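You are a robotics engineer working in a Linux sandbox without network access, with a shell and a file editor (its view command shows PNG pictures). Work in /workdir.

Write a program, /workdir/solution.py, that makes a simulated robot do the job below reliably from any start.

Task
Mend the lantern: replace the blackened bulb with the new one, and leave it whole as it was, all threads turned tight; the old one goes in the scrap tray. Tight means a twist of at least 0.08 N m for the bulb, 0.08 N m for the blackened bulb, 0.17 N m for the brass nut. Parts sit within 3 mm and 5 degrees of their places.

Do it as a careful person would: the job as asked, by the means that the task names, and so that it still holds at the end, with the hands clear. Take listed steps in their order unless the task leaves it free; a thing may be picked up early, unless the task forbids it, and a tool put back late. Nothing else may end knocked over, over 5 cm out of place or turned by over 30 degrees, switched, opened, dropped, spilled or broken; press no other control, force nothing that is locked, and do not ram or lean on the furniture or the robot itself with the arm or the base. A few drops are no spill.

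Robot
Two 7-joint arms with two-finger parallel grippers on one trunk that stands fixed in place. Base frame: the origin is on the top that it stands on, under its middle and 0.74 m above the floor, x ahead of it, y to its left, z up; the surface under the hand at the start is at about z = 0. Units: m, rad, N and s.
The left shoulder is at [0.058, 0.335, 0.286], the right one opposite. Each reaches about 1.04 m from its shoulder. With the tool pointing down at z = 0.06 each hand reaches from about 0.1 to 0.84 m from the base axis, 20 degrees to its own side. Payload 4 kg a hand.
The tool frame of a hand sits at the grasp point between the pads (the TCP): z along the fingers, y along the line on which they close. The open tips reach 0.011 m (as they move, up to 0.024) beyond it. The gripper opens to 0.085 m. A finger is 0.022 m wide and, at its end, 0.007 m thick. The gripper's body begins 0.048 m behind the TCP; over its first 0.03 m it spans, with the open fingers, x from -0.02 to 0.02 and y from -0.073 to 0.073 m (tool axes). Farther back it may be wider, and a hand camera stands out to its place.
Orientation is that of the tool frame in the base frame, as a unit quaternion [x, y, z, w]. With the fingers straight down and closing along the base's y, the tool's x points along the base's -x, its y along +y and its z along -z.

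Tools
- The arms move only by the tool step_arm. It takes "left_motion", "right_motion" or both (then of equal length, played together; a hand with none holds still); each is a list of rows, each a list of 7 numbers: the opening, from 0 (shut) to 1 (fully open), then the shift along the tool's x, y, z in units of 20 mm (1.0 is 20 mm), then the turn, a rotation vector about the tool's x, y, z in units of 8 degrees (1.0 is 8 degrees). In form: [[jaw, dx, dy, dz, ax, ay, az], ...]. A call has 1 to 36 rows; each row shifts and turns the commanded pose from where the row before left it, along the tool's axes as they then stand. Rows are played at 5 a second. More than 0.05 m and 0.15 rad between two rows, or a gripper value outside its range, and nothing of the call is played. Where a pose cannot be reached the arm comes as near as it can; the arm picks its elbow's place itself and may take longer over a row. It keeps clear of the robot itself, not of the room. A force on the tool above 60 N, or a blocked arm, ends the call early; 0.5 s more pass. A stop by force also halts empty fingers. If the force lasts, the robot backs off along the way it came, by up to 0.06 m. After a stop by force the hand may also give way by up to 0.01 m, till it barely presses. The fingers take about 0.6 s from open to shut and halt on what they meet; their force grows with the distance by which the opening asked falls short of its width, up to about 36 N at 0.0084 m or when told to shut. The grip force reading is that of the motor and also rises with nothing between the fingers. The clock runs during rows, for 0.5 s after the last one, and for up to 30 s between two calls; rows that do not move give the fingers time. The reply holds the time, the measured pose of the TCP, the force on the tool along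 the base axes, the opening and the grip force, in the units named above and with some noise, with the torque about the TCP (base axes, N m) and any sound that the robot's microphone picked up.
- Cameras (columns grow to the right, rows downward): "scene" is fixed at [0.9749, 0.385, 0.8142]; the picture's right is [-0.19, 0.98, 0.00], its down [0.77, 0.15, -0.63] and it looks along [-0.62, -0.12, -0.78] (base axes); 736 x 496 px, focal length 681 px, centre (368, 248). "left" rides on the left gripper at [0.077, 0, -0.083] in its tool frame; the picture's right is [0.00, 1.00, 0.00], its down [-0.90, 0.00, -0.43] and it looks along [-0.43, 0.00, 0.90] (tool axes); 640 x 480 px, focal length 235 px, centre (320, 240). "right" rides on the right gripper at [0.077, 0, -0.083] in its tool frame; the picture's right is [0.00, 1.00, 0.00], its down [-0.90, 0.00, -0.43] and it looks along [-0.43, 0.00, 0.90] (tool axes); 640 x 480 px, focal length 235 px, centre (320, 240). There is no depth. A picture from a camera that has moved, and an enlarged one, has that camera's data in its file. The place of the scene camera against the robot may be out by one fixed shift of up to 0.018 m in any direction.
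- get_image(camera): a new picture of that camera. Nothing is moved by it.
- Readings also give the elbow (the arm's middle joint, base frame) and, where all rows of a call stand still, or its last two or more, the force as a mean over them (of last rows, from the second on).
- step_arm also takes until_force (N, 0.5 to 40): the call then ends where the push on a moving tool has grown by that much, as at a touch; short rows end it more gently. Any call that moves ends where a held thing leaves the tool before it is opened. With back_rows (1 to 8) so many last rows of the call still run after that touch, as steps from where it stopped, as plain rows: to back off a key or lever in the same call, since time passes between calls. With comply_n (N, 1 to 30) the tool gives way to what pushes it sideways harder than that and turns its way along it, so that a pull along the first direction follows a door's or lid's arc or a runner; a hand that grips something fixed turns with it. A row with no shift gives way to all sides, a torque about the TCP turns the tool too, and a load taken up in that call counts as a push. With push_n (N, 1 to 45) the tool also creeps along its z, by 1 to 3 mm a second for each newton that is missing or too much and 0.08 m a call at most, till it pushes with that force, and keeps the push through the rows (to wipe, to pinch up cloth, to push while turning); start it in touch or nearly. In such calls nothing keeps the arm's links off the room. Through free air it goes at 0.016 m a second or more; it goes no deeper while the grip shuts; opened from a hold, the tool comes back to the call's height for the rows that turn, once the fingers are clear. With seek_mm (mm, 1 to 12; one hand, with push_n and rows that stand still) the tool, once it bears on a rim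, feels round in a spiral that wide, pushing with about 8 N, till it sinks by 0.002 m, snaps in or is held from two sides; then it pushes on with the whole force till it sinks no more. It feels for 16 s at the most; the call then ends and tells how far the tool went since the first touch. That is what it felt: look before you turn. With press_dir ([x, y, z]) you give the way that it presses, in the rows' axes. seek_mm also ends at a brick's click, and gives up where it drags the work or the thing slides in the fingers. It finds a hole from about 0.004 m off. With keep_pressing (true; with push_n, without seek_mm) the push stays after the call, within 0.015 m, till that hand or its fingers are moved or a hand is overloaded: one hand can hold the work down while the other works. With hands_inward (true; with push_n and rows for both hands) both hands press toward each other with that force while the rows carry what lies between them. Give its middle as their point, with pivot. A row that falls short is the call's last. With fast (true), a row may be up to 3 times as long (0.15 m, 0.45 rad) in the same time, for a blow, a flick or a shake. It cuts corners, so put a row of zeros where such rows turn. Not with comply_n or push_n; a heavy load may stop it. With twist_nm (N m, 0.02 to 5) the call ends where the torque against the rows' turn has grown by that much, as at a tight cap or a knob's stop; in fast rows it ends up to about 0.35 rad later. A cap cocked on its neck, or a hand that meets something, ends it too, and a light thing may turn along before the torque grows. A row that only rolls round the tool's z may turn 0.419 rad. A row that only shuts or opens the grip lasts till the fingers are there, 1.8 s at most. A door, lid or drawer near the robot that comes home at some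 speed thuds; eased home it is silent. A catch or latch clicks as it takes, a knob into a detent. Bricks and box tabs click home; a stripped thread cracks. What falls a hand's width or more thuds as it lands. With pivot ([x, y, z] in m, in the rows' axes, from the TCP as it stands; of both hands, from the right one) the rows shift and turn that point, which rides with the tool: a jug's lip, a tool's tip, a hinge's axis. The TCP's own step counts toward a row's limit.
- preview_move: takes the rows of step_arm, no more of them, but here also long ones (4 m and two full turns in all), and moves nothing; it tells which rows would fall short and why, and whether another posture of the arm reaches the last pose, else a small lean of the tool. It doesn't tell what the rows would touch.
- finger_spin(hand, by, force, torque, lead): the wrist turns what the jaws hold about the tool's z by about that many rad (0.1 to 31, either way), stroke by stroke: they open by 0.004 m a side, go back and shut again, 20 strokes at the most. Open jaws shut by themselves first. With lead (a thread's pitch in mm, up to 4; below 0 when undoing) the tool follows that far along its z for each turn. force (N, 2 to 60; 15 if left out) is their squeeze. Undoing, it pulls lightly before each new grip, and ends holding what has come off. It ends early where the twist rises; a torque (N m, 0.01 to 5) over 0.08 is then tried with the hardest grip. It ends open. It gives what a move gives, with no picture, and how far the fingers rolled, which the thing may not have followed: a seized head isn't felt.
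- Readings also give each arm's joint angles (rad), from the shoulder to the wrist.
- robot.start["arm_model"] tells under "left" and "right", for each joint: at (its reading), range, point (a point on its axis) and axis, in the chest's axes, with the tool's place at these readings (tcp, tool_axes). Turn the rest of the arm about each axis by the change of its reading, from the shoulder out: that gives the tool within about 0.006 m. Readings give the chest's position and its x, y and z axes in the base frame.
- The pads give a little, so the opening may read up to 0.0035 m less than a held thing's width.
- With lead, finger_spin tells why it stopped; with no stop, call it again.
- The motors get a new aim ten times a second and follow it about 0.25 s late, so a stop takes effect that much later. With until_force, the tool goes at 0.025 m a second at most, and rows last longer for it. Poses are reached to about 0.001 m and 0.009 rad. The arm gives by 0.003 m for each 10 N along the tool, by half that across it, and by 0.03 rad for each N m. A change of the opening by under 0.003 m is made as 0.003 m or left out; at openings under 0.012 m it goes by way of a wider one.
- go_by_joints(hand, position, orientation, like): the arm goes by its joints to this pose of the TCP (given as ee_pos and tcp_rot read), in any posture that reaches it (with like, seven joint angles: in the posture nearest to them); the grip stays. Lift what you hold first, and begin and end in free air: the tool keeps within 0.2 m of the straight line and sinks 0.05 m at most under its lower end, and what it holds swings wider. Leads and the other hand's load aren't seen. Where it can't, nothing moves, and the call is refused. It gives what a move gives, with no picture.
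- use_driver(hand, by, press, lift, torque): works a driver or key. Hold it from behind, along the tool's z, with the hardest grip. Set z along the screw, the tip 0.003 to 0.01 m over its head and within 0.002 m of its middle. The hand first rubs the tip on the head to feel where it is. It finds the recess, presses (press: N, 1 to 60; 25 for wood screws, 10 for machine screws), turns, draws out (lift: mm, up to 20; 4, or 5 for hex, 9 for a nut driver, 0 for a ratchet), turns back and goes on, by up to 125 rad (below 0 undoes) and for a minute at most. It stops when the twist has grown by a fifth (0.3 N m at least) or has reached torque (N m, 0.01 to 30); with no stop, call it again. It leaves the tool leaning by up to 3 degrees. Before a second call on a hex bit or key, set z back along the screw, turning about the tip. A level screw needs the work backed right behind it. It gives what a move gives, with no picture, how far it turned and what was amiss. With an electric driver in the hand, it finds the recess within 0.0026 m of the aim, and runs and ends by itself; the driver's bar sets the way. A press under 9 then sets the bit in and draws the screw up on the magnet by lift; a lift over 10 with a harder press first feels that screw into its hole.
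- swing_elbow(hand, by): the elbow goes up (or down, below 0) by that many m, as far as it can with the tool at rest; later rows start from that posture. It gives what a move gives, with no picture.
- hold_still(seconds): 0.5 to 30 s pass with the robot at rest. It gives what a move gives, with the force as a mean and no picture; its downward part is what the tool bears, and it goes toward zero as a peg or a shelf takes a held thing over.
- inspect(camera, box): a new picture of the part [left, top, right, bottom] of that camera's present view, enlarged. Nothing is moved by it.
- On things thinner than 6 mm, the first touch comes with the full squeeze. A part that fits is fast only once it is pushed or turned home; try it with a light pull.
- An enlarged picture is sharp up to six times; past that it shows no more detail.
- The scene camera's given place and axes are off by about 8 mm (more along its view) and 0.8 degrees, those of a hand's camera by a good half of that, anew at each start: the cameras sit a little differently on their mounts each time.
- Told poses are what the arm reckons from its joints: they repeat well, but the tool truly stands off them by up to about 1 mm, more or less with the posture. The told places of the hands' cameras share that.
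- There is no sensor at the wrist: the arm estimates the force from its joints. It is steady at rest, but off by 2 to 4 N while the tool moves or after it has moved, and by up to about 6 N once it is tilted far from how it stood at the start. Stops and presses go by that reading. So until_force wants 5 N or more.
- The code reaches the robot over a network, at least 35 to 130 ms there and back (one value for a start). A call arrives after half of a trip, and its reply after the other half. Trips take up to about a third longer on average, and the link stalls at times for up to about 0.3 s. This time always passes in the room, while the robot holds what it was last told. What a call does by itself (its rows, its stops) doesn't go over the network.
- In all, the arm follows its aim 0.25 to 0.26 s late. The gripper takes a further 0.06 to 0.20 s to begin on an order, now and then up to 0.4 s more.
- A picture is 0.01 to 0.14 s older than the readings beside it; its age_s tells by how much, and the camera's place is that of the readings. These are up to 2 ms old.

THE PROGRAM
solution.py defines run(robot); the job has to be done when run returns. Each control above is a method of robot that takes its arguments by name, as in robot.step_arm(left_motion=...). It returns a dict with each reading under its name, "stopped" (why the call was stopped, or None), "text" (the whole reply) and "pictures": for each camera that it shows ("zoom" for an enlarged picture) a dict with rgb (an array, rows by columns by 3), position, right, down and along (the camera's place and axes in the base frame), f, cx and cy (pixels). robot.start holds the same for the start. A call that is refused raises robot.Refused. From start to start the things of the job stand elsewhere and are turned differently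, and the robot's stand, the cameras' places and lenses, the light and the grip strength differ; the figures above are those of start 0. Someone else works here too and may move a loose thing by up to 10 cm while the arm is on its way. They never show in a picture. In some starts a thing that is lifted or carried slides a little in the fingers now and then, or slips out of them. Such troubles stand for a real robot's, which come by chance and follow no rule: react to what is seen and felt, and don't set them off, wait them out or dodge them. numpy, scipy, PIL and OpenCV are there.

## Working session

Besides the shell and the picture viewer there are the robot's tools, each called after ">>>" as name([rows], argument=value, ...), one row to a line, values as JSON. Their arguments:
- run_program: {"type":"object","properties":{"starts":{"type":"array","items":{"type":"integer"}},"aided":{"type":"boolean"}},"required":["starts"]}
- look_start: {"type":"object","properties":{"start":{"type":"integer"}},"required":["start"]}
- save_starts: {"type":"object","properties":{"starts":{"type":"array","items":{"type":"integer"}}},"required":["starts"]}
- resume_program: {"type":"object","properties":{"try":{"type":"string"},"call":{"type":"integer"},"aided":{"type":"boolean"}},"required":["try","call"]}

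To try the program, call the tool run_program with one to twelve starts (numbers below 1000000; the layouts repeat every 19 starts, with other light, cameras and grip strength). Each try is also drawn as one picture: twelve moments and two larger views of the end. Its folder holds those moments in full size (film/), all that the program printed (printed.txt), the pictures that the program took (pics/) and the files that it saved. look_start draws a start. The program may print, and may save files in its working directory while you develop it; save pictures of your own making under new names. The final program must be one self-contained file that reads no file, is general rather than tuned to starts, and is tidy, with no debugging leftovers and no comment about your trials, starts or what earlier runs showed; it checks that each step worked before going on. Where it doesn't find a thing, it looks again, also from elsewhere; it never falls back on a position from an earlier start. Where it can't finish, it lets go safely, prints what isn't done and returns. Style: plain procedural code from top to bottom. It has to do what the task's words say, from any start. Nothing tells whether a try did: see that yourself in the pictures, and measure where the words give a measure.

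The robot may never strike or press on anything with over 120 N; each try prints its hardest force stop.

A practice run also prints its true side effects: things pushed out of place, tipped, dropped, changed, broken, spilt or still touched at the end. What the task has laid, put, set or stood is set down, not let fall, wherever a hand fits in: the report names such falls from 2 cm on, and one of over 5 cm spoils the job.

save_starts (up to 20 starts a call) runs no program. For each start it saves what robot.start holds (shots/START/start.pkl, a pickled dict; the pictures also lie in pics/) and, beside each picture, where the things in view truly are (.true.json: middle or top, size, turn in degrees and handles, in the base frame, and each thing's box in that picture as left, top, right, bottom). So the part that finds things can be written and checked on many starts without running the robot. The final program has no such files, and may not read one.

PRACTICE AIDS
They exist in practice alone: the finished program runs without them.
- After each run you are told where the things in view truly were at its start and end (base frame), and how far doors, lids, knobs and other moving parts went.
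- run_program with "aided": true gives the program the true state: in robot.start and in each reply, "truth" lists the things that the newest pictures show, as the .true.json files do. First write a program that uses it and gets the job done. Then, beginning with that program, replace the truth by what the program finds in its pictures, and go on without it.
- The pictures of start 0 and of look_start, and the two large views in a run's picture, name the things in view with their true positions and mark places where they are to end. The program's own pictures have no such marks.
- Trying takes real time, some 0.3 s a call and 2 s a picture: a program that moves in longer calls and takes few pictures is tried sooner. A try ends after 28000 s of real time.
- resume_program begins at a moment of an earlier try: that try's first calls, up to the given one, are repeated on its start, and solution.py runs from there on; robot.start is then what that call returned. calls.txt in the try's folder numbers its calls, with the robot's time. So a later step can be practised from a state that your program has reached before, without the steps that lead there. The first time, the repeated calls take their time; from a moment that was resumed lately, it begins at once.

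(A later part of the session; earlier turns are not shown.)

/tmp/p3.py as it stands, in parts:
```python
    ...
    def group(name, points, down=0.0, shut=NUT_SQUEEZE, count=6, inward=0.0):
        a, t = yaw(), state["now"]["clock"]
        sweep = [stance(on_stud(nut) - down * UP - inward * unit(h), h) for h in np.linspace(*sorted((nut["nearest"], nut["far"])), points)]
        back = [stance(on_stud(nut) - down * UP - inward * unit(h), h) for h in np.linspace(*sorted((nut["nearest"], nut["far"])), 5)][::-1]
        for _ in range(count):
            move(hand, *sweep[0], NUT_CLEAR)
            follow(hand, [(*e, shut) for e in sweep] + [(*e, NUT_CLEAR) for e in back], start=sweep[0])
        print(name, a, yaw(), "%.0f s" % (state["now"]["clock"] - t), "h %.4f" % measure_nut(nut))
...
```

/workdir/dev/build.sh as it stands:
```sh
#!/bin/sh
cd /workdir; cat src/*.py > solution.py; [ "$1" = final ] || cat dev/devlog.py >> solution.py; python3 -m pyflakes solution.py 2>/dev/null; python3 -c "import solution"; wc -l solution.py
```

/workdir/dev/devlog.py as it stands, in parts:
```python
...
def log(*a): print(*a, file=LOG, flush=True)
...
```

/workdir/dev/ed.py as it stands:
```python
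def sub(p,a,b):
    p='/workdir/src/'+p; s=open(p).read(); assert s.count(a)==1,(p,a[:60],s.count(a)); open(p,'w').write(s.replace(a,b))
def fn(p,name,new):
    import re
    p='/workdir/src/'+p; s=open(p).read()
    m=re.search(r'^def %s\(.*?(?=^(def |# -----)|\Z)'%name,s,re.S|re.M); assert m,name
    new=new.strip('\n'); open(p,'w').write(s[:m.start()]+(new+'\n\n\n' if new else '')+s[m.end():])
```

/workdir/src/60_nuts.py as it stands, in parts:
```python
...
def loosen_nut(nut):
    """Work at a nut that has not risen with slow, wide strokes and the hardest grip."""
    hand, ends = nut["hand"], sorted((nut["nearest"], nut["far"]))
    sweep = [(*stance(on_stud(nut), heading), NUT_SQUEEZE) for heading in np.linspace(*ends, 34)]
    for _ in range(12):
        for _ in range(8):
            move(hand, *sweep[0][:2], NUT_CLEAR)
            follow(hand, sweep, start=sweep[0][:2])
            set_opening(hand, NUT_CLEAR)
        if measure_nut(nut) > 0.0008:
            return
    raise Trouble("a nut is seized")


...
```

```bash
cd /workdir; dev/build.sh final; grep -n "measure_nut \|lifts_off\|RAISE\|^##" runs/069_start236/log.txt | cut -c1-120; head -30 runs/069_start236/log.txt | cut -c1-200; grep -c loosen runs/069_start236/log.txt; grep "{nut0" runs/069_start236/log.txt | awk '{print $1,$2,$4, $(NF-7),$(NF-6),$(NF-5),$(NF-4),$(NF-3)}' | cut -c1-110 | head -100
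```

```text
1882 solution.py
2:## take_off_nut at call 42 t86
21:  = measure_nut 0.00038
39:  = measure_nut 0.00036
67:  = measure_nut 0.00022
95:  = measure_nut 0.00022
123:  = measure_nut 0.00016
151:  = measure_nut 0.00038
179:  = measure_nut 0.00003
207:  = measure_nut 0.00003
235:  = measure_nut 0.00009
263:  = measure_nut 0.00024
291:  = measure_nut 0.00050
319:  = measure_nut 0.00150
333:  = measure_nut 0.00346
343:  = measure_nut 0.00397
353:  = measure_nut 0.00457
371:  = measure_nut 0.00612
374:381 lifts_off<undo_nut l t1152 199.0 -337.4 99.3 y93 l15 F[ 0  0 -2] M-0.12 w24.8/43 e-5 {nut0 [ 199 -342   78] y46 
375:  = lifts_off True
42 _run_code<_run_module_as_main l t86 193.8 -330.7 88.5 y109 l15 F[-1 -1  2] M-0.07 w29.6/0 e-10 q[ 1.5  0.9  0.3  1.2 -0.2  0.8  0. ]
## take_off_nut at call 42 t86
43 set_opening<let_go<turn_to_nut l t88 196.7 -329.1 90.2 y109 l15 F[1 4 5] M0.01 w34.0/2 e-10
44 turn_to_nut<take_off_nut l t88 194.9 -330.4 113.4 y109 l15 F[0 1 1] M-0.10 w31.6/0 e-10
45 turn_to_nut<take_off_nut l t90 199.3 -337.5 117.5 y93 l15 F[0 0 1] M-0.07 w32.8/0 e-4
46 set_opening<let_go<reach_round_nut l t90 199.3 -337.5 117.4 y93 l15 F[0 0 0] M-0.07 w32.8/0 e-4
48 try_travel<travel_to_any<travel l t92 199.4 -337.1 207.3 y93 l15 F[ 1 -2 -1] M-0.10 w32.8/0 e-3 q[ 1.4  0.8  0.1  1.  -0.2  1.1  0.3]
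49 try_travel<travel_to_any<travel l t92 199.4 -337.1 207.4 y93 l15 F[ 1 -2  0] M-0.11 w32.8/0 e-3 q[ 1.4  0.8  0.1  1.  -0.2  1.1  0.3]
50 try_travel<travel_to_any<travel l t94 200.0 -337.6 118.2 y93 l15 F[ 0 -1  1] M0.04 w32.8/0 e-4 q[ 1.4  0.9  0.1  1.2 -0.2  0.9  0.3]
51 pic
  = see_nut ([ 0.1998 -0.3422  0.0751], [ 0.1998 -0.3422  0.075 ], 0.01231)
52 close_in<reach_round_nut<undo_nut l t94 199.9 -337.2 117.7 y93 l15 F[0 0 1] M0.05 w32.8/0 e-5
53 close_in<reach_round_nut<undo_nut l t96 199.3 -336.7 88.7 y93 l15 F[ 0 -1  0] M0.01 w32.8/0 e-4
54 pic
  = see_nut ([ 0.1999 -0.3419  0.0747], [ 0.1999 -0.342   0.075 ], 0.01227)
55 stroke_nut<undo_nut<take_off_nut l t97 199.5 -338.0 89.2 y93 l15 F[0 0 0] M0.03 w32.8/0 e-4
56 stroke_nut<undo_nut<take_off_nut l t108 199.6 -337.5 88.7 y93 l15 F[-1 -2  1] M-0.08 w31.6/0 e-3 {nut0 [ 201 -342   67] y140 t0 hand[-1.3 -1.3 22.1]}
57 measure_nut<undo_nut<take_off_nut l t109 199.9 -337.0 87.5 y93 l15 F[ 0 -1  1] M-0.04 w31.6/0 e-3
58 pic
  = see_nut ([ 0.1999 -0.3422  0.0754], [ 0.1999 -0.342   0.075 ], 0.01231)
  = measure_nut 0.00038
59 roll_nut<undo_nut<take_off_nut l t110 198.1 -337.1 89.0 y110 l15 F[0 0 0] M-0.06 w31.6/0 e-9
60 roll_nut<undo_nut<take_off_nut l t111 195.0 -329.2 88.8 y109 l15 F[ 1  0 -1] M-0.03 w27.6/0 e-10
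61 roll_nut<undo_nut<take_off_nut l t118 194.5 -329.4 88.8 y110 l15 F[ 0 -1  0] M0.03 w27.6/0 e-9
62 roll_nut<undo_nut<take_off_nut l t119 195.9 -328.6 88.6 y110 l15 F[ 0 -1  0] M0.07 w27.6/0 e-9
63 roll_nut<undo_nut<take_off_nut l t126 195.5 -328.4 89.0 y110 l15 F[-1 -1  2] M0.03 w27.6/0 e-9
64 roll_nut<undo_nut<take_off_nut l t126 196.0 -328.6 89.0 y110 l15 F[-1 -1  1] M0.03 w27.6/0 e-9
65 roll_nut<undo_nut<take_off_nut l t133 195.4 -328.9 88.3 y110 l15 F[0 0 0] M0.09 w27.6/0 e-10
66 roll_nut<undo_nut<take_off_nut l t134 195.8 -328.8 89.1 y110 l15 F[ 0 -1  0] M0.05 w27.6/0 e-10
67 roll_nut<undo_nut<take_off_nut l t141 195.4 -328.5 88.8 y110 l15 F[0 0 0] M0.03 w27.6/0 e-10
250
56 stroke_nut<undo_nut<take_off_nut t108 201 -342 67] y140 t0
76 loosen_nut<undo_nut<take_off_nut t162 201 -342 67] y142 t0
79 loosen_nut<undo_nut<take_off_nut t173 201 -342 67] y143 t0
82 loosen_nut<undo_nut<take_off_nut t184 201 -342 67] y145 t0
85 loosen_nut<undo_nut<take_off_nut t194 201 -342 67] y147 t0
88 loosen_nut<undo_nut<take_off_nut t205 201 -342 67] y149 t0
91 loosen_nut<undo_nut<take_off_nut t216 201 -342 67] y151 t0
94 loosen_nut<undo_nut<take_off_nut t226 201 -342 67] y153 t0
97 loosen_nut<undo_nut<take_off_nut t236 201 -342 67] y155 t0
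102 loosen_nut<undo_nut<take_off_nut t247 201 -342 67] y156 t0
105 loosen_nut<undo_nut<take_off_nut t258 201 -342 67] y158 t0
108 loosen_nut<undo_nut<take_off_nut t268 201 -342 67] y159 t0
109 set_opening<loosen_nut<undo_nut t269 201 -342 67] y160 t0
111 loosen_nut<undo_nut<take_off_nut t278 201 -342 67] y161 t0
114 loosen_nut<undo_nut<take_off_nut t288 67] y163 t0 hand[ 0.3
117 loosen_nut<undo_nut<take_off_nut t299 -342 67] y165 t0 hand[-0.2
120 loosen_nut<undo_nut<take_off_nut t309 201 -342 67] y168 t0
121 set_opening<loosen_nut<undo_nut t310 -342 67] y167 t0 hand[
123 loosen_nut<undo_nut<take_off_nut t320 201 -342 67] y170 t0
128 loosen_nut<undo_nut<take_off_nut t332 -342 67] y172 t0 hand[
131 loosen_nut<undo_nut<take_off_nut t343 201 -342 67] y174 t0
134 loosen_nut<undo_nut<take_off_nut t353 201 -342 67] y177 t0
137 loosen_nut<undo_nut<take_off_nut t363 -342 67] y179 t0 hand[
140 loosen_nut<undo_nut<take_off_nut t374 201 -342 67] y-179 t0
143 loosen_nut<undo_nut<take_off_nut t384 201 -342 67] y-177 t0
146 loosen_nut<undo_nut<take_off_nut t394 -342 67] y-175 t0 hand[
149 loosen_nut<undo_nut<take_off_nut t404 201 -342 67] y-173 t0
154 loosen_nut<undo_nut<take_off_nut t415 -342 67] y-171 t0 hand[
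157 loosen_nut<undo_nut<take_off_nut t425 -342 67] y-170 t0 hand[
158 set_opening<loosen_nut<undo_nut t427 201 -342 67] y-169 t0
160 loosen_nut<undo_nut<take_off_nut t436 -342 67] y-168 t0 hand[-0.2
163 loosen_nut<undo_nut<take_off_nut t447 -342 67] y-166 t0 hand[
166 loosen_nut<undo_nut<take_off_nut t458 201 -342 67] y-164 t0
169 loosen_nut<undo_nut<take_off_nut t468 201 -342 67] y-162 t0
172 loosen_nut<undo_nut<take_off_nut t478 -342 67] y-160 t0 hand[-0.5
175 loosen_nut<undo_nut<take_off_nut t489 201 -342 67] y-157 t0
180 loosen_nut<undo_nut<take_off_nut t501 201 -342 67] y-154 t0
183 loosen_nut<undo_nut<take_off_nut t510 201 -342 67] y-152 t0
186 loosen_nut<undo_nut<take_off_nut t521 201 -342 67] y-149 t0
189 loosen_nut<undo_nut<take_off_nut t531 201 -342 67] y-146 t0
192 loosen_nut<undo_nut<take_off_nut t542 201 -342 67] y-143 t0
195 loosen_nut<undo_nut<take_off_nut t552 -342 67] y-141 t0 hand[
198 loosen_nut<undo_nut<take_off_nut t562 201 -342 67] y-139 t0
201 loosen_nut<undo_nut<take_off_nut t574 201 -342 67] y-137 t0
202 set_opening<loosen_nut<undo_nut t575 201 -342 67] y-136 t0
206 loosen_nut<undo_nut<take_off_nut t585 -342 67] y-135 t0 hand[
209 loosen_nut<undo_nut<take_off_nut t596 201 -342 67] y-133 t0
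212 loosen_nut<undo_nut<take_off_nut t608 -342 67] y-131 t0 hand[
215 loosen_nut<undo_nut<take_off_nut t619 201 -342 67] y-129 t0
218 loosen_nut<undo_nut<take_off_nut t630 -342 67] y-127 t0 hand[-0.
221 loosen_nut<undo_nut<take_off_nut t640 -342 67] y-125 t0 hand[
224 loosen_nut<undo_nut<take_off_nut t652 201 -342 67] y-122 t0
227 loosen_nut<undo_nut<take_off_nut t664 201 -342 67] y-119 t0
232 loosen_nut<undo_nut<take_off_nut t676 201 -342 67] y-116 t0
235 loosen_nut<undo_nut<take_off_nut t686 201 -342 67] y-113 t0
238 loosen_nut<undo_nut<take_off_nut t696 201 -342 67] y-110 t0
241 loosen_nut<undo_nut<take_off_nut t706 -342 67] y-107 t0 hand[-0.4
244 loosen_nut<undo_nut<take_off_nut t716 -342 67] y-104 t0 hand[
247 loosen_nut<undo_nut<take_off_nut t727 201 -342 67] y-102 t0
248 set_opening<loosen_nut<undo_nut t728 201 -342 67] y-101 t0
250 loosen_nut<undo_nut<take_off_nut t738 -342 67] y-99 t0 hand[
253 loosen_nut<undo_nut<take_off_nut t748 201 -342 67] y-97 t0
258 loosen_nut<undo_nut<take_off_nut t758 201 -342 67] y-95 t0
261 loosen_nut<undo_nut<take_off_nut t768 201 -342 67] y-93 t0
264 loosen_nut<undo_nut<take_off_nut t779 201 -342 67] y-91 t0
267 loosen_nut<undo_nut<take_off_nut t790 201 -342 67] y-88 t0
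270 loosen_nut<undo_nut<take_off_nut t800 -342 67] y-86 t0 hand[
273 loosen_nut<undo_nut<take_off_nut t812 201 -342 67] y-83 t0
276 loosen_nut<undo_nut<take_off_nut t822 -342 67] y-80 t0 hand[-0.4
279 loosen_nut<undo_nut<take_off_nut t832 201 -342 67] y-77 t0
284 loosen_nut<undo_nut<take_off_nut t844 -342 67] y-73 t0 hand[
287 loosen_nut<undo_nut<take_off_nut t855 201 -342 67] y-60 t0
290 loosen_nut<undo_nut<take_off_nut t865 201 -342 67] y-28 t0
293 loosen_nut<undo_nut<take_off_nut t875 201 -342 67] y5 t0
296 loosen_nut<undo_nut<take_off_nut t885 -342 67] y37 t0 hand[-0.3
299 loosen_nut<undo_nut<take_off_nut t896 201 -342 67] y69 t0
302 loosen_nut<undo_nut<take_off_nut t906 201 -342 67] y101 t0
305 loosen_nut<undo_nut<take_off_nut t916 201 -342 67] y132 t0
310 loosen_nut<undo_nut<take_off_nut t927 -342 68] y163 t0 hand[
313 loosen_nut<undo_nut<take_off_nut t937 201 -342 68] y-165 t0
316 loosen_nut<undo_nut<take_off_nut t948 201 -342 68] y-129 t0
319 loosen_nut<undo_nut<take_off_nut t958 201 -342 68] y-94 t0
322 loosen_nut<undo_nut<take_off_nut t968 201 -342 68] y-58 t0
325 loosen_nut<undo_nut<take_off_nut t978 201 -342 68] y-23 t0
328 loosen_nut<undo_nut<take_off_nut t989 201 -342 68] y15 t0
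331 loosen_nut<undo_nut<take_off_nut t999 -342 68] y50 t0 hand[
337 roll_nut<undo_nut<take_off_nut t1011 -342 69] y-168 t0 hand[
339 roll_nut<undo_nut<take_off_nut t1019 -342 69] y23 t0 hand[
341 roll_nut<undo_nut<take_off_nut t1026 -342 70] y-166 t0 hand[
343 roll_nut<undo_nut<take_off_nut t1034 -342 70] y21 t0 hand[
349 roll_nut<undo_nut<take_off_nut t1046 -342 71] y142 t0 hand[
351 roll_nut<undo_nut<take_off_nut t1052 71] y-89 t0 hand[ 9.2
356 roll_nut<undo_nut<take_off_nut t1056 -342 71] y-88 t0 hand[
357 roll_nut<undo_nut<take_off_nut t1063 71] y57 t0 hand[ 9.
359 roll_nut<undo_nut<take_off_nut t1066 -342 71] y97 t0 hand[
364 stroke_nut<undo_nut<take_off_nut t1080 -342 72] y-170 t0 hand[
366 stroke_nut<undo_nut<take_off_nut t1092 201 -342 72] y-73 t0
368 stroke_nut<undo_nut<take_off_nut t1103 -342 72] y23 t0 hand[-0.5
370 stroke_nut<undo_nut<take_off_nut t1114 201 -342 72] y117 t0
372 stroke_nut<undo_nut<take_off_nut t1125 201 -342 73] y-149 t0
```

```bash
cd /workdir; cut -c1-190 runs/070_start227/log.txt | head -64; tail -8 runs/070_start227/log.txt | cut -c1-330
```

```text
## fit_new_bulb at call 281 t669
282 set_opening<let_go<pick_new_bulb r t670 354.2 -723.8 89.7 y82 l30 F[ 0 -3 -1] M0.13 w46.5/0 e12
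284 try_travel<travel_to_any<look_from_above r t672 308.4 -661.6 130.6 y127 l0 F[ 0 -1 -1] M0.06 w46.5/0 e6 q[-0.7  0.5  0.3  1.9 -0.2  0.8  0.2]
285 pic
  RAISE sight_bulb Slipped('the new bulb is not where it should be')
287 try_travel<travel_to_any<look_from_above r t675 338.0 -702.6 279.6 y127 l0 F[ 0 -1  1] M-0.06 w46.5/0 e7 q[-0.7  0.4  0.3  1.5 -0.1  1.3  0.1]
288 pic
290 try_travel<travel_to_any<look_from_above r t677 311.0 -620.9 129.6 y131 l1 F[ 1 -1  1] M0.01 w46.5/0 e5 q[-0.7  0.4  0.2  2.  -0.1  0.8  0.1]
291 pic
  = sight_bulb [ 0.3602 -0.6888  0.0165]
293 try_travel<travel_to_any<look_from_above r t680 310.8 -630.2 130.1 y130 l0 F[-2 -1  1] M-0.02 w46.5/0 e5 q[-0.7  0.4  0.2  2.  -0.2  0.8  0.2]
294 pic
  = sight_bulb [ 0.3602 -0.6883  0.0165]
  = find [ 0.3602 -0.6883  0.0165]
296 try_travel<travel_to_any<pick_new_bulb r t684 359.5 -693.5 89.6 y80 l0 F[-1  0  0] M-0.02 w46.5/0 e15 q[-0.6  0.7  0.5  1.7 -0.4  0.8 -0.5]
297 try_travel<travel_to_any<pick_new_bulb r t684 359.0 -693.7 71.0 y80 l0 F[ 1 -1  1] M0.01 w46.5/0 e15 q[-0.6  0.7  0.4  1.8 -0.4  0.8 -0.5]
298 pic
299 close_in<pick_new_bulb<stand_new_bulb r t685 359.0 -693.2 70.8 y80 l0 F[ 0 -1  1] M0.02 w46.5/0 e15
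300 close_in<pick_new_bulb<stand_new_bulb r t688 359.3 -693.0 31.8 y80 l0 F[-2 -1  1] M-0.03 w46.5/0 e15
301 set_opening<grip<pick_new_bulb r t689 359.1 -693.3 31.7 y80 l0 F[-1 -1  0] M0.00 w32.0/23 e15 {bulb [ 363 -675   16] y176 t91 hand[-18.7  -0.6  15.7]}
  = pick_new_bulb ([-0.0573  0.      0.0152], [ 1.     -0.      0.0018])
302 lift_off_table<stand_new_bulb<fit_new_bulb r t691 359.6 -692.9 59.5 y80 l0 F[ 0 -1 -2] M0.12 w32.0/23 e15 {bulb [ 363 -675   44] y176 t91 hand[-18.2  -0.2  15.5]}
304 try_travel<travel_to_any<lay_new_bulb r t692 359.6 -692.7 88.8 y80 l0 F[ 0  0 -1] M0.09 w32.0/23 e15 q[-0.6  0.7  0.5  1.7 -0.4  0.8 -0.5] {bulb [ 363 -675   73] y176 t91 hand[-18.1  -0.
305 try_travel<travel_to_any<lay_new_bulb r t698 639.9 -561.1 189.9 y-112 l0 F[-2 -1  1] M-0.03 w32.0/22 e-13 q[-0.5  0.9 -0.2  0.9  0.2  1.4  1.5] {bulb [ 633 -578  175] y-15 t91 hand[-18.3
306 try_travel<travel_to_any<lay_new_bulb r t699 639.4 -562.4 76.8 y-112 l0 F[1 0 0] M0.16 w32.0/23 e-12 q[-0.5  1.  -0.2  1.1  0.2  1.1  1.5] {bulb [ 633 -579   61] y-16 t91 hand[-17.8   0.
307 feel_down<lay_new_bulb<stand_new_bulb r t704 639.7 -562.3 31.7 y-112 l0 F[ 0 -1  3] M0.15 w32.0/23 e-12 !row 25 (right hand): force {bulb [ 633 -579   16] y-16 t91 hand[-18.    0.   15.7
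308 set_opening<let_go<lay_new_bulb r t706 639.7 -562.3 31.6 y-112 l0 F[ 0 -1  3] M0.15 w45.5/0 e-12
309 lay_new_bulb<stand_new_bulb<fit_new_bulb r t707 639.9 -562.3 82.2 y-112 l0 F[-2 -1  0] M0.15 w45.5/0 e-12
  RAISE fit_new_bulb Misfit('the new bulb has to be laid where it is easier to take') ['wrapped', 'fit_new_bulb', 'stand_new_bulb']
310 _run_code<_run_module_as_main r t708 640.0 -562.2 81.5 y-112 l0 F[-2  0  0] M0.17 w45.5/0 e-12 q[-0.5  1.  -0.2  1.1  0.2  1.1  1.5]
## fit_new_bulb at call 310 t708
311 set_opening<let_go<pick_new_bulb r t709 640.0 -562.2 81.6 y-112 l0 F[-2  0  0] M0.17 w45.5/0 e-12
313 try_travel<travel_to_any<look_from_above r t710 639.9 -562.1 89.0 y-112 l0 F[-1 -1 -1] M0.06 w45.5/0 e-12 q[-0.5  1.  -0.2  1.1  0.2  1.1  1.5]
314 try_travel<travel_to_any<look_from_above r t713 567.2 -534.2 130.2 y158 l1 F[ 1  0 -2] M0.18 w45.5/0 e5 q[-0.3  0.7  0.2  1.4 -0.1  1.   0.1]
315 pic
  = sight_bulb [ 0.6387 -0.5663  0.0165]
  = find [ 0.6387 -0.5663  0.0165]
317 try_travel<travel_to_any<pick_new_bulb r t718 640.7 -562.0 113.2 y-112 l30 F[0 2 2] M0.36 w45.5/0 e0 q[-0.1  1.   0.   1.   0.5  1.3  1.2]
318 try_travel<travel_to_any<pick_new_bulb r t719 640.3 -562.6 68.1 y-112 l30 F[-1  2  2] M0.34 w45.5/0 e0 q[-0.1  1.1  0.   1.   0.5  1.2  1.1]
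319 pic
320 close_in<pick_new_bulb<stand_new_bulb r t720 640.3 -562.5 68.5 y-112 l30 F[-2  3  1] M0.36 w45.5/0 e0
321 close_in<pick_new_bulb<stand_new_bulb r t722 640.2 -562.1 29.3 y-112 l30 F[1 0 2] M0.11 w45.5/0 e0
322 set_opening<grip<pick_new_bulb r t723 640.6 -561.9 29.3 y-112 l30 F[0 0 2] M0.14 w32.4/30 e1
  = pick_new_bulb ([-0.043   0.      0.0395], [ 0.8673  0.     -0.4978])
323 lift_off_table<stand_new_bulb<fit_new_bulb r t725 640.3 -561.7 57.7 y-112 l30 F[0 0 0] M0.12 w32.4/30 e1 {bulb [ 633 -579   45] y-16 t91 hand[-9.9 -0.2 20.4]}
325 try_travel<travel_to_any<stand_new_bulb r t726 640.3 -561.5 113.4 y-112 l30 F[2 0 1] M0.04 w32.4/29 e0 q[-0.1  1.   0.   1.   0.5  1.3  1.2] {bulb [ 633 -579   99] y10 t96 hand[-9.2 -0.3
326 try_travel<travel_to_any<stand_new_bulb r t730 249.8 -402.5 183.5 y-78 l60 F[1 0 1] M0.20 w32.4/29 e-24 q[-1.3  0.8 -0.6  1.9 -0.2  1.4  2.6] {bulb [ 247 -388  163] y-69 t5 hand[-10.5   
327 try_travel<travel_to_any<stand_new_bulb r t731 251.5 -402.7 171.4 y-78 l60 F[ 1 -2  2] M0.12 w32.4/28 e-24 q[-1.3  0.8 -0.6  1.9 -0.2  1.4  2.6] {bulb [ 248 -388  151] y-69 t5 hand[-10.1
328 lower_into<stand_new_bulb<fit_new_bulb r t732 250.4 -402.6 153.9 y-78 l60 F[0 0 2] M-0.03 w32.4/29 e-24 {bulb [ 247 -388  133] y-69 t5 hand[-10.6  -0.1  23.4]}
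329 land<lower_into<stand_new_bulb r t733 250.5 -402.6 154.3 y-78 l60 F[1 0 2] M0.00 w32.4/29 e-24
330 feel_down<land<lower_into r t736 250.9 -403.9 129.1 y-78 l60 F[ 2 -2  1] M0.05 w32.4/29 e-25 !row 16 (right hand): force {bulb [ 247 -389  108] y-69 t0 hand[-10.6  -0.6  23.9]}
331 set_opening<let_go<stand_new_bulb r t738 250.4 -403.2 130.1 y-78 l60 F[1 0 1] M0.00 w46.0/0 e-24
332 stand_new_bulb<fit_new_bulb r t739 250.1 -402.9 200.1 y-78 l60 F[ 2  0 -1] M0.08 w46.0/0 e-23
333 set_opening<let_go<spin_bulb r t740 250.1 -402.8 199.4 y-78 l60 F[ 2  0 -1] M0.05 w49.9/0 e-24
335 try_travel<travel_to_any<spin_bulb r t741 250.0 -402.6 209.3 y-78 l60 F[ 0  0 -1] M-0.08 w49.9/0 e-23 q[-1.3  0.7 -0.6  1.9 -0.2  1.5  2.6]
336 try_travel<travel_to_any<spin_bulb r t745 247.7 -390.3 207.5 y-134 l0 F[-1 -2  1] M0.14 w49.9/0 e8 q[-1.1 -0.2 -0.7  2.3 -0.1  0.9  1.3]
337 try_travel<travel_to_any<spin_bulb r t745 247.9 -389.0 180.9 y-135 l0 F[-1 -1  1] M0.14 w49.9/0 e4 q[-1.1 -0.1 -0.7  2.4 -0.1  0.8  1.2]
338 close_in<spin_bulb<fit_new_bulb r t746 247.6 -390.3 181.2 y-135 l0 F[ 1 -3  0] M0.10 w49.9/0 e4
339 close_in<spin_bulb<fit_new_bulb r t748 248.2 -390.5 141.2 y-134 l0 F[ 1 -1  2] M0.09 w49.9/0 e-4
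340 set_opening<grip<grip_upright_bulb r t750 247.0 -389.7 141.4 y-134 l1 F[-2  1  2] M0.12 w32.0/29 e-4 {bulb [ 248 -389  108] y-69 t0 hand[ 1.2  0.5 33.4]}
341 spin_bulb<fit_new_bulb r t758 247.6 -388.0 141.2 y99 l0 F[ 0 -1  0] M-0.02 w47.6/0 e-2 q[-0.6  0.  -0.3  2.5  0.   0.6 -1.1] !fingers rolled: 2.199|strokes: 2 {bulb [ 247 -389  107] y165
342 set_opening<let_go<spin_bulb r t759 247.6 -388.0 141.2 y99 l0 F[ 0 -1  0] M-0.03 w50.8/0 e-2
343 spin_bulb<fit_new_bulb r t763 247.7 -390.2 139.4 y-134 l0 F[0 0 0] M0.18 w50.8/0 e-2
344 set_opening<grip<grip_upright_bulb r t764 246.8 -389.7 139.7 y-134 l0 F[-2  0  1] M0.18 w32.0/30 e-2 {bulb [ 248 -389  107] y165 t0 hand[ 1.3  0.5 32.7]}
372 set_opening<grip<grip_upright_bulb r t863 247.6 -388.9 130.9 y-134 l0 F[-2  1  3] M0.09 w32.0/30 e-1 {bulb [ 247 -389   98] y2 t0 hand[-0.5 -0.3 32.9]}
373 spin_bulb<fit_new_bulb r t878 247.0 -388.2 130.2 y134 l0 F[-1  1 -1] M0.10 w48.1/0 e-1 q[-0.2  0.1  0.1  2.5 -0.   0.6 -0.5] !fingers rolled: 1.222|strokes: 3|stopped: the twist at the wrist rose to the torque asked for {bulb [ 247 -389   98] y-82 t0 hand[ 0.7  0.4 32.2]}
  = spin_bulb 0.05992
374 set_opening<let_go<fit_new_bulb r t879 247.0 -388.2 130.1 y134 l0 F[-1  1 -1] M0.10 w50.8/0 e-1
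375 fit_new_bulb r t880 246.8 -388.5 180.7 y134 l0 F[ 0  1 -1] M0.07 w50.8/0 e-1
376 set_opening<let_go<back_off r t881 246.8 -388.5 180.5 y134 l0 F[ 0  1 -1] M0.09 w62.8/0 e-1
378 try_travel<travel_to_any<withdraw r t882 246.4 -388.6 201.6 y134 l0 F[ 0  0 -2] M0.08 w62.8/0 e-2 q[-0.2 -0.1  0.1  2.4  0.   0.9 -0.5]
379 try_travel<travel_to_any<withdraw r t884 363.7 -434.2 379.7 y161 l0 F[-3  1  0] M0.13 w62.8/0 e-1 q[-0.2  0.   0.1  1.6 -0.   1.5  0. ]
```

```bash
cd /workdir; cat runs/059_start218/printed.txt | cut -c1-150; for r in 059 060 061 062 063; do echo == $r; ls runs/${r}_start218 | tr '\n' ' '; echo; done; sed -n 56,82p runs/059_start218/calls.txt | tr '\n' ';'; echo; for r in 060 061; do grep -n "nut0\|nut1\|RAISE" runs/${r}_start218/log.txt | head -14 | cut -c1-260; echo; done
```

```text
Trying again: the left hand lost what it held.
Trying again: the right hand lost what it held.
Stopped: a nut does not come off. Not done: taking off the far nut, taking off the cage, taking off the globe, laying the blackened bulb in the tray, 
== 059
calls.txt film film.png pics printed.txt solution.py 
== 060
calls.txt film film.png log.txt pics printed.txt solution.py state_000_prepare.pkl state_041_take_off_nut.pkl state_122_take_off_nut.pkl state_184_take_off_cage.pkl state_201_take_off_globe.pkl 
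== 061
calls.txt film film.png log.txt pics printed.txt solution.py 
== 062
calls.txt film film.png log.txt pics printed.txt solution.py 
== 063
calls.txt film film.png log.txt pics printed.txt solution.py state_122_take_off_nut.pkl 
56 53.6 s preview_move;57 55.0 s step_arm;58 55.1 s inspect;59 56.6 s step_arm;60 56.7 s preview_move;61 61.1 s step_arm;62 62.2 s step_arm;63 62.4 s inspect;64 63.2 s step_arm;65 65.2 s step_arm;66 65.2 s inspect;67 66.1 s step_arm;68 75.7 s step_arm;69 76.5 s step_arm;70 76.6 s inspect;71 77.6 s step_arm;72 78.9 s step_arm;73 86.5 s step_arm;74 88.0 s step_arm;75 94.8 s step_arm;76 95.6 s step_arm;77 102.5 s step_arm;78 103.3 s step_arm;79 110.1 s step_arm;80 110.9 s step_arm;81 117.9 s step_arm;82 118.7 s step_arm;
53:68 command<stroke_nut<undo_nut l t75 199.4 -337.8 88.8 y93 l15 F[-2  0 -1] M-0.13 w31.9/0 e1 {nut0 [ 201 -342   67] y29 t0 hand[-1.6 -1.3 22.2]}
60:73 command<roll_nut<undo_nut l t85 194.6 -329.5 88.4 y110 l15 F[ 0 -1  0] M-0.10 w27.9/0 e-5 {nut0 [ 201 -342   68] y-176 t0 hand[ 8.2 -1.8 23.3]}
62:75 command<roll_nut<undo_nut l t93 195.0 -328.8 88.0 y110 l15 F[ 0 -2 -1] M-0.17 w27.9/0 e-5 {nut0 [ 201 -342   68] y21 t0 hand[ 8.8 -1.3 23.1]}
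64:77 command<roll_nut<undo_nut l t100 194.9 -329.3 88.4 y110 l15 F[-2 -1  0] M-0.08 w27.9/0 e-4 {nut0 [ 201 -342   69] y-149 t0 hand[ 8.5 -1.5 22.4]}
66:79 command<roll_nut<undo_nut l t108 194.9 -329.3 88.9 y110 l15 F[-2 -2 -1] M-0.01 w27.9/0 e-5 {nut0 [ 201 -342   69] y34 t0 hand[ 8.3 -1.4 22.9]}
68:81 command<roll_nut<undo_nut l t116 195.2 -328.7 87.7 y110 l15 F[ 0 -2 -1] M-0.15 w27.9/0 e-5 {nut0 [ 201 -342   70] y-146 t0 hand[ 9.4 -1.  20.8]}
70:83 command<roll_nut<undo_nut l t121 194.8 -329.4 88.9 y110 l15 F[-1 -1  1] M-0.14 w27.9/0 e-5 {nut0 [ 201 -342   70] y-28 t0 hand[ 8.5 -1.6 21.9]}
78:89 command<roll_nut<undo_nut l t133 194.7 -329.0 91.0 y110 l15 F[-1 -3  0] M-0.06 w27.9/0 e-6 {nut0 [ 201 -342   71] y172 t0 hand[ 8.8 -1.6 23. ]}
80:91 command<roll_nut<undo_nut l t141 195.9 -328.6 91.4 y110 l15 F[-1 -2  0] M-0.09 w27.9/0 e-5 {nut0 [ 201 -342   71] y27 t0 hand[ 8.5 -0.3 23.4]}
82:93 command<roll_nut<undo_nut l t144 194.6 -329.1 91.8 y110 l15 F[-1 -1 -2] M-0.15 w27.9/0 e-5 {nut0 [ 201 -342   71] y66 t0 hand[ 8.3 -1.6 23.8]}
89:98 command<stroke_nut<undo_nut l t158 200.3 -336.6 92.9 y93 l15 F[-2 -2 -1] M-0.13 w31.9/0 e1 {nut0 [ 201 -342   72] y153 t0 hand[-0.2 -0.6 21.6]}
91:100 command<stroke_nut<undo_nut l t168 199.0 -337.8 92.6 y93 l15 F[-1 -1  0] M-0.09 w31.5/0 e0 {nut0 [ 201 -342   72] y-134 t0 hand[-1.2 -1.6 21. ]}
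93:102 command<stroke_nut<undo_nut l t178 199.6 -336.6 92.8 y93 l15 F[-1 -2 -1] M-0.13 w31.5/0 e1 {nut0 [ 201 -342   72] y-59 t0 hand[-0.1 -1.2 21.5]}
95:104 command<stroke_nut<undo_nut l t188 198.5 -338.2 92.5 y93 l15 F[-2  0  0] M-0.06 w31.9/0 e1 {nut0 [ 201 -342   72] y19 t0 hand[-1.4 -2.2 20.8]}

43:143 _run_code<_run_module_as_main r t308 296.6 -439.3 88.3 y-63 l15 F[-5  2 -1] M-0.38 w23.9/19 e-4 {nut1 [ 294 -436   67] y-172 t0 hand[-1.6 -0.6 21.6]}
59:159 _run_code<_run_module_as_main r t327 295.6 -440.0 88.2 y-77 l15 F[-4  0  0] M-0.13 w24.8/36 e-5 {nut1 [ 294 -436   67] y-171 t0 hand[-1.5 -0.4 21.6]}
67:167 _run_code<_run_module_as_main r t337 297.6 -440.2 88.0 y-56 l15 F[-4 -2  2] M-0.27 w24.4/32 e-7 {nut1 [ 294 -436   67] y-170 t0 hand[-0.1 -0.5 21.7]}
74:174 set_opening<_run_code r t346 297.3 -439.9 88.2 y-56 l15 F[0 0 0] M0.05 w32.3/0 e-8 {nut1 [ 294 -436   67] y-169 t0 hand[-0.7 -0.5 21.8]}
```

```bash
cd /workdir; sed -n 130,150p runs/059_start218/calls.txt | tr '\n' ';'; echo; ls runs/059_start218/pics | sed -n 50,90p | grep png | tr '\n' ' '; echo; head -8 runs/061_start218/log.txt | cut -c1-200; python3 - <<'EOF'
# first strokes: how far the nut went and how long the call lasted, in all logged runs
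import glob,re,collections
rows=[]
for f in sorted(glob.glob('/workdir/runs/0[3-6]*/log.txt')):
    L=open(f).read().split('\n')
    for i,l in enumerate(L):
        if l.startswith('## take_off_nut'):
            ss=[x for x in L[i:i+60] if 'stroke_nut<undo_nut' in x][:2]
            if len(ss)==2:
                t=[int(re.search(r' t(\d+) ',x).group(1)) for x in ss]
                m=re.search(r'\{nut\d \[.*?\] y(-?\d+)',ss[1])
                rows.append((f.split('/')[3],t[1]-t[0],m.group(1) if m else None))
print(len(rows), collections.Counter(r[1] for r in rows))
print([r[2] for r in rows])
EOF
```

```text
130 248.0 s step_arm;131 249.4 s step_arm;132 250.6 s step_arm;133 250.7 s inspect;134 250.9 s preview_move;135 252.1 s step_arm;136 253.0 s step_arm;137 254.2 s step_arm;138 254.3 s inspect;139 255.2 s step_arm;140 256.8 s step_arm;141 257.8 s step_arm;142 260.0 s step_arm;143 261.6 s step_arm;144 262.6 s step_arm;145 263.6 s step_arm;146 263.6 s inspect;147 263.8 s preview_move;148 264.6 s step_arm;149 268.5 s step_arm;150 269.7 s step_arm;
102_zoom.png 114_zoom.png 124_zoom.png 148_zoom.png 160_zoom.png 165_zoom.png 173_zoom.png 182_zoom.png 186_zoom.png 196_zoom.png 200_zoom.png 204_zoom.png 222_zoom.png 241_zoom.png 259_zoom.png 276_zoom.png 297_zoom.png 322_zoom.png 346_zoom.png 370_zoom.png 394_zoom.png 
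[('brass nut', [0.238, -0.315, 0.064], 23.0), ('brass nut', [0.294, -0.436, 0.067], -173.0)] clock: 284.6
left_ee_pos: [0.2839, 0.1043, 0.3788]
left_tcp_rot: [0.924, -0.382, 0.003, 0.001]
left_force: [-1.1, -0.7, -0.4]
left_mean force: [-1.13, -0.75, -0.38]
left_moment: [0.0, -0.33, -0.13]
left_gripper_width: 0.0315
left_finger_force: 0.1
199 Counter({10: 122, 11: 49, 9: 22, 12: 5, 2: 1})
['43', '47', '46', '46', '40', '38', '30', '43', '27', '29', '47', '35', '42', '27', '41', '43', '27', '43', '43', '46', '33', '46', '139', '139', '34', '41', '40', '39', '48', '48', '45', '36', '48', '49', '38', '29', '46', '47', '45', '45', '44', '48', '48', '44', '47', '48', '124', '125', '132', '132', '48', '45', '47', '44', '49', '44', '47', '47', '41', '44', '36', '45', '47', '47', '40', '38', '47', '38', '47', '46', '47', '48', '130', '137', '123', '129', '47', '42', '46', '47', '45', '46', '47', '49', '129', '136', '38', '28', '140', '141', '45', '46', '48', '47', '46', '47', '43', '27', '37', '45', '42', '41', '37', '36', '40', '45', '48', '43', '42', '30', '44', '24', '31', '30', '132', '144', '29', '39', '48', '47', '30', '30', '29', '24', '135', '132', '47', '47', '31', '44', '49', '48', '24', '29', '33', '42', '44', '42', '47', '46', '40', '30', '38', '38', '46', '43', '44', '44', '45', '28', '47', '46', '41', '42', '30', '26', '46', '47', '134', '134', '39', '39', '47', '47', '44', '41', '44', '39', '133', '142', '127', '134', '41', '40', '30', '28', '43', '46', '48', '47', '43', '39', '127', '137', '40', '39', '42', '32', '43', '34', '47', '45', '44', '42', '29', '34', '-172', '47', '140']
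```

```bash
cd /workdir; python3 - <<'EOF'
import sys; sys.path.insert(0,'dev')
from ed import *
sub('60_nuts.py','''    for _ in range(12):
        for _ in range(8):
''','''    for _ in range(20):
        for _ in range(8):
''')
EOF
dev/build.sh final; rm -f log.txt; diff old/final_064.py solution.py; cp solution.py old/final_071.py; cp -r src old/src_071
```

```text
1882 solution.py
798a799,803
> def back_off(hand):
>     let_go(hand, min(FULL_OPENING, float(reading(hand, "gripper_width")) + 0.012))
>     withdraw(hand)
> 
> 
800,801c805,807
<     """Do a step, and begin it anew each time that a grip fails."""
<     for _ in range(8):
---
>     """Do a step; begin it anew when a grip fails, and from afar when something else stops the empty hand."""
>     slips, fresh_starts = 8, 2
>     while slips:
805a812
>             slips -= 1
806a814,819
>         except Trouble as trouble:
>             if state["load"][state["working"]] or not fresh_starts:
>                 raise
>             print(f"Trying again: {trouble}.")
>             fresh_starts -= 1
>             back_off(state["working"])
1128c1141
<     for _ in range(12):
---
>     for _ in range(20):
1339a1353,1362
> def turn_to_nut(nut):
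>     """Give the nut's hand its turn; if it has stopped in mid-stroke, take it back to where the way up is free."""
>     hand, (place, axes) = nut["hand"], stance(on_stud(nut), nut["far"])
>     take_turn(hand)
>     if np.linalg.norm(pose(hand)[0] - place) < 0.02:
>         let_go(hand, NUT_CLEAR)
>         rise(hand, 0.025)
>         move(hand, place + 0.03 * UP, axes)
> 
> 
1342c1365
<     take_turn(nut["hand"])
---
>     turn_to_nut(nut)
1349c1372
<     take_turn(nut["hand"])
---
>     turn_to_nut(nut)
1693,1700c1716,1724
<     unscrew_old_bulb(hand)
<     try:
<         lay_in_tray(hand)
<     except Slipped:
<         let_go(hand, BULB_CLEAR)
<         if over_lantern(hand):
<             lantern_stands("bulb")
<             raise
---
>     if state["stage"] == "bulb":
>         unscrew_old_bulb(hand)
>         try:
>             lay_in_tray(hand)
>         except Slipped:
>             let_go(hand, BULB_CLEAR)
>             if over_lantern(hand):
>                 lantern_stands("bulb")
>                 raise
1732a1757,1766
> def any_grips(hand, glass, heading):
>     """Grips from all sides; where something stands beside the middle of the glass, they lie toward one of its ends."""
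>     slants = [(side, lean) for lean in (0, 15, -15, 30, -30, 45, -45) for side in (1, -1)]
>     for along in (0.0, -0.008, 0.008, 0.014):
>         poses = bulb_grips(hand, glass + along * unit(heading), heading, slants, [0, 12, -12, 24, -24])
>         if poses:
>             break
>     return poses
> 
> 
1741,1742c1775
<         slants = [(side, lean) for lean in (0, 15, -15, 30, -30, 45, -45) for side in (1, -1)]
<         place, axes = travel_to_any(hand, bulb_grips(hand, glass, heading, slants, [0, 12, -12, 24, -24]), above=0.04)
---
>         place, axes = travel_to_any(hand, any_grips(hand, glass, heading), above=0.04)
1798c1831,1832
<     stand_new_bulb(hand)
---
>     if state["stage"] == "socket":
>         stand_new_bulb(hand)
1818,1820c1852,1854
<         let_go(hand, min(FULL_OPENING, float(reading(hand, "gripper_width")) + 0.012))
<         take_turn(state["main"])
<         withdraw(state["main"])
---
>         back_off(hand)
>         if hand != state["main"]:
>             withdraw(state["main"])
```

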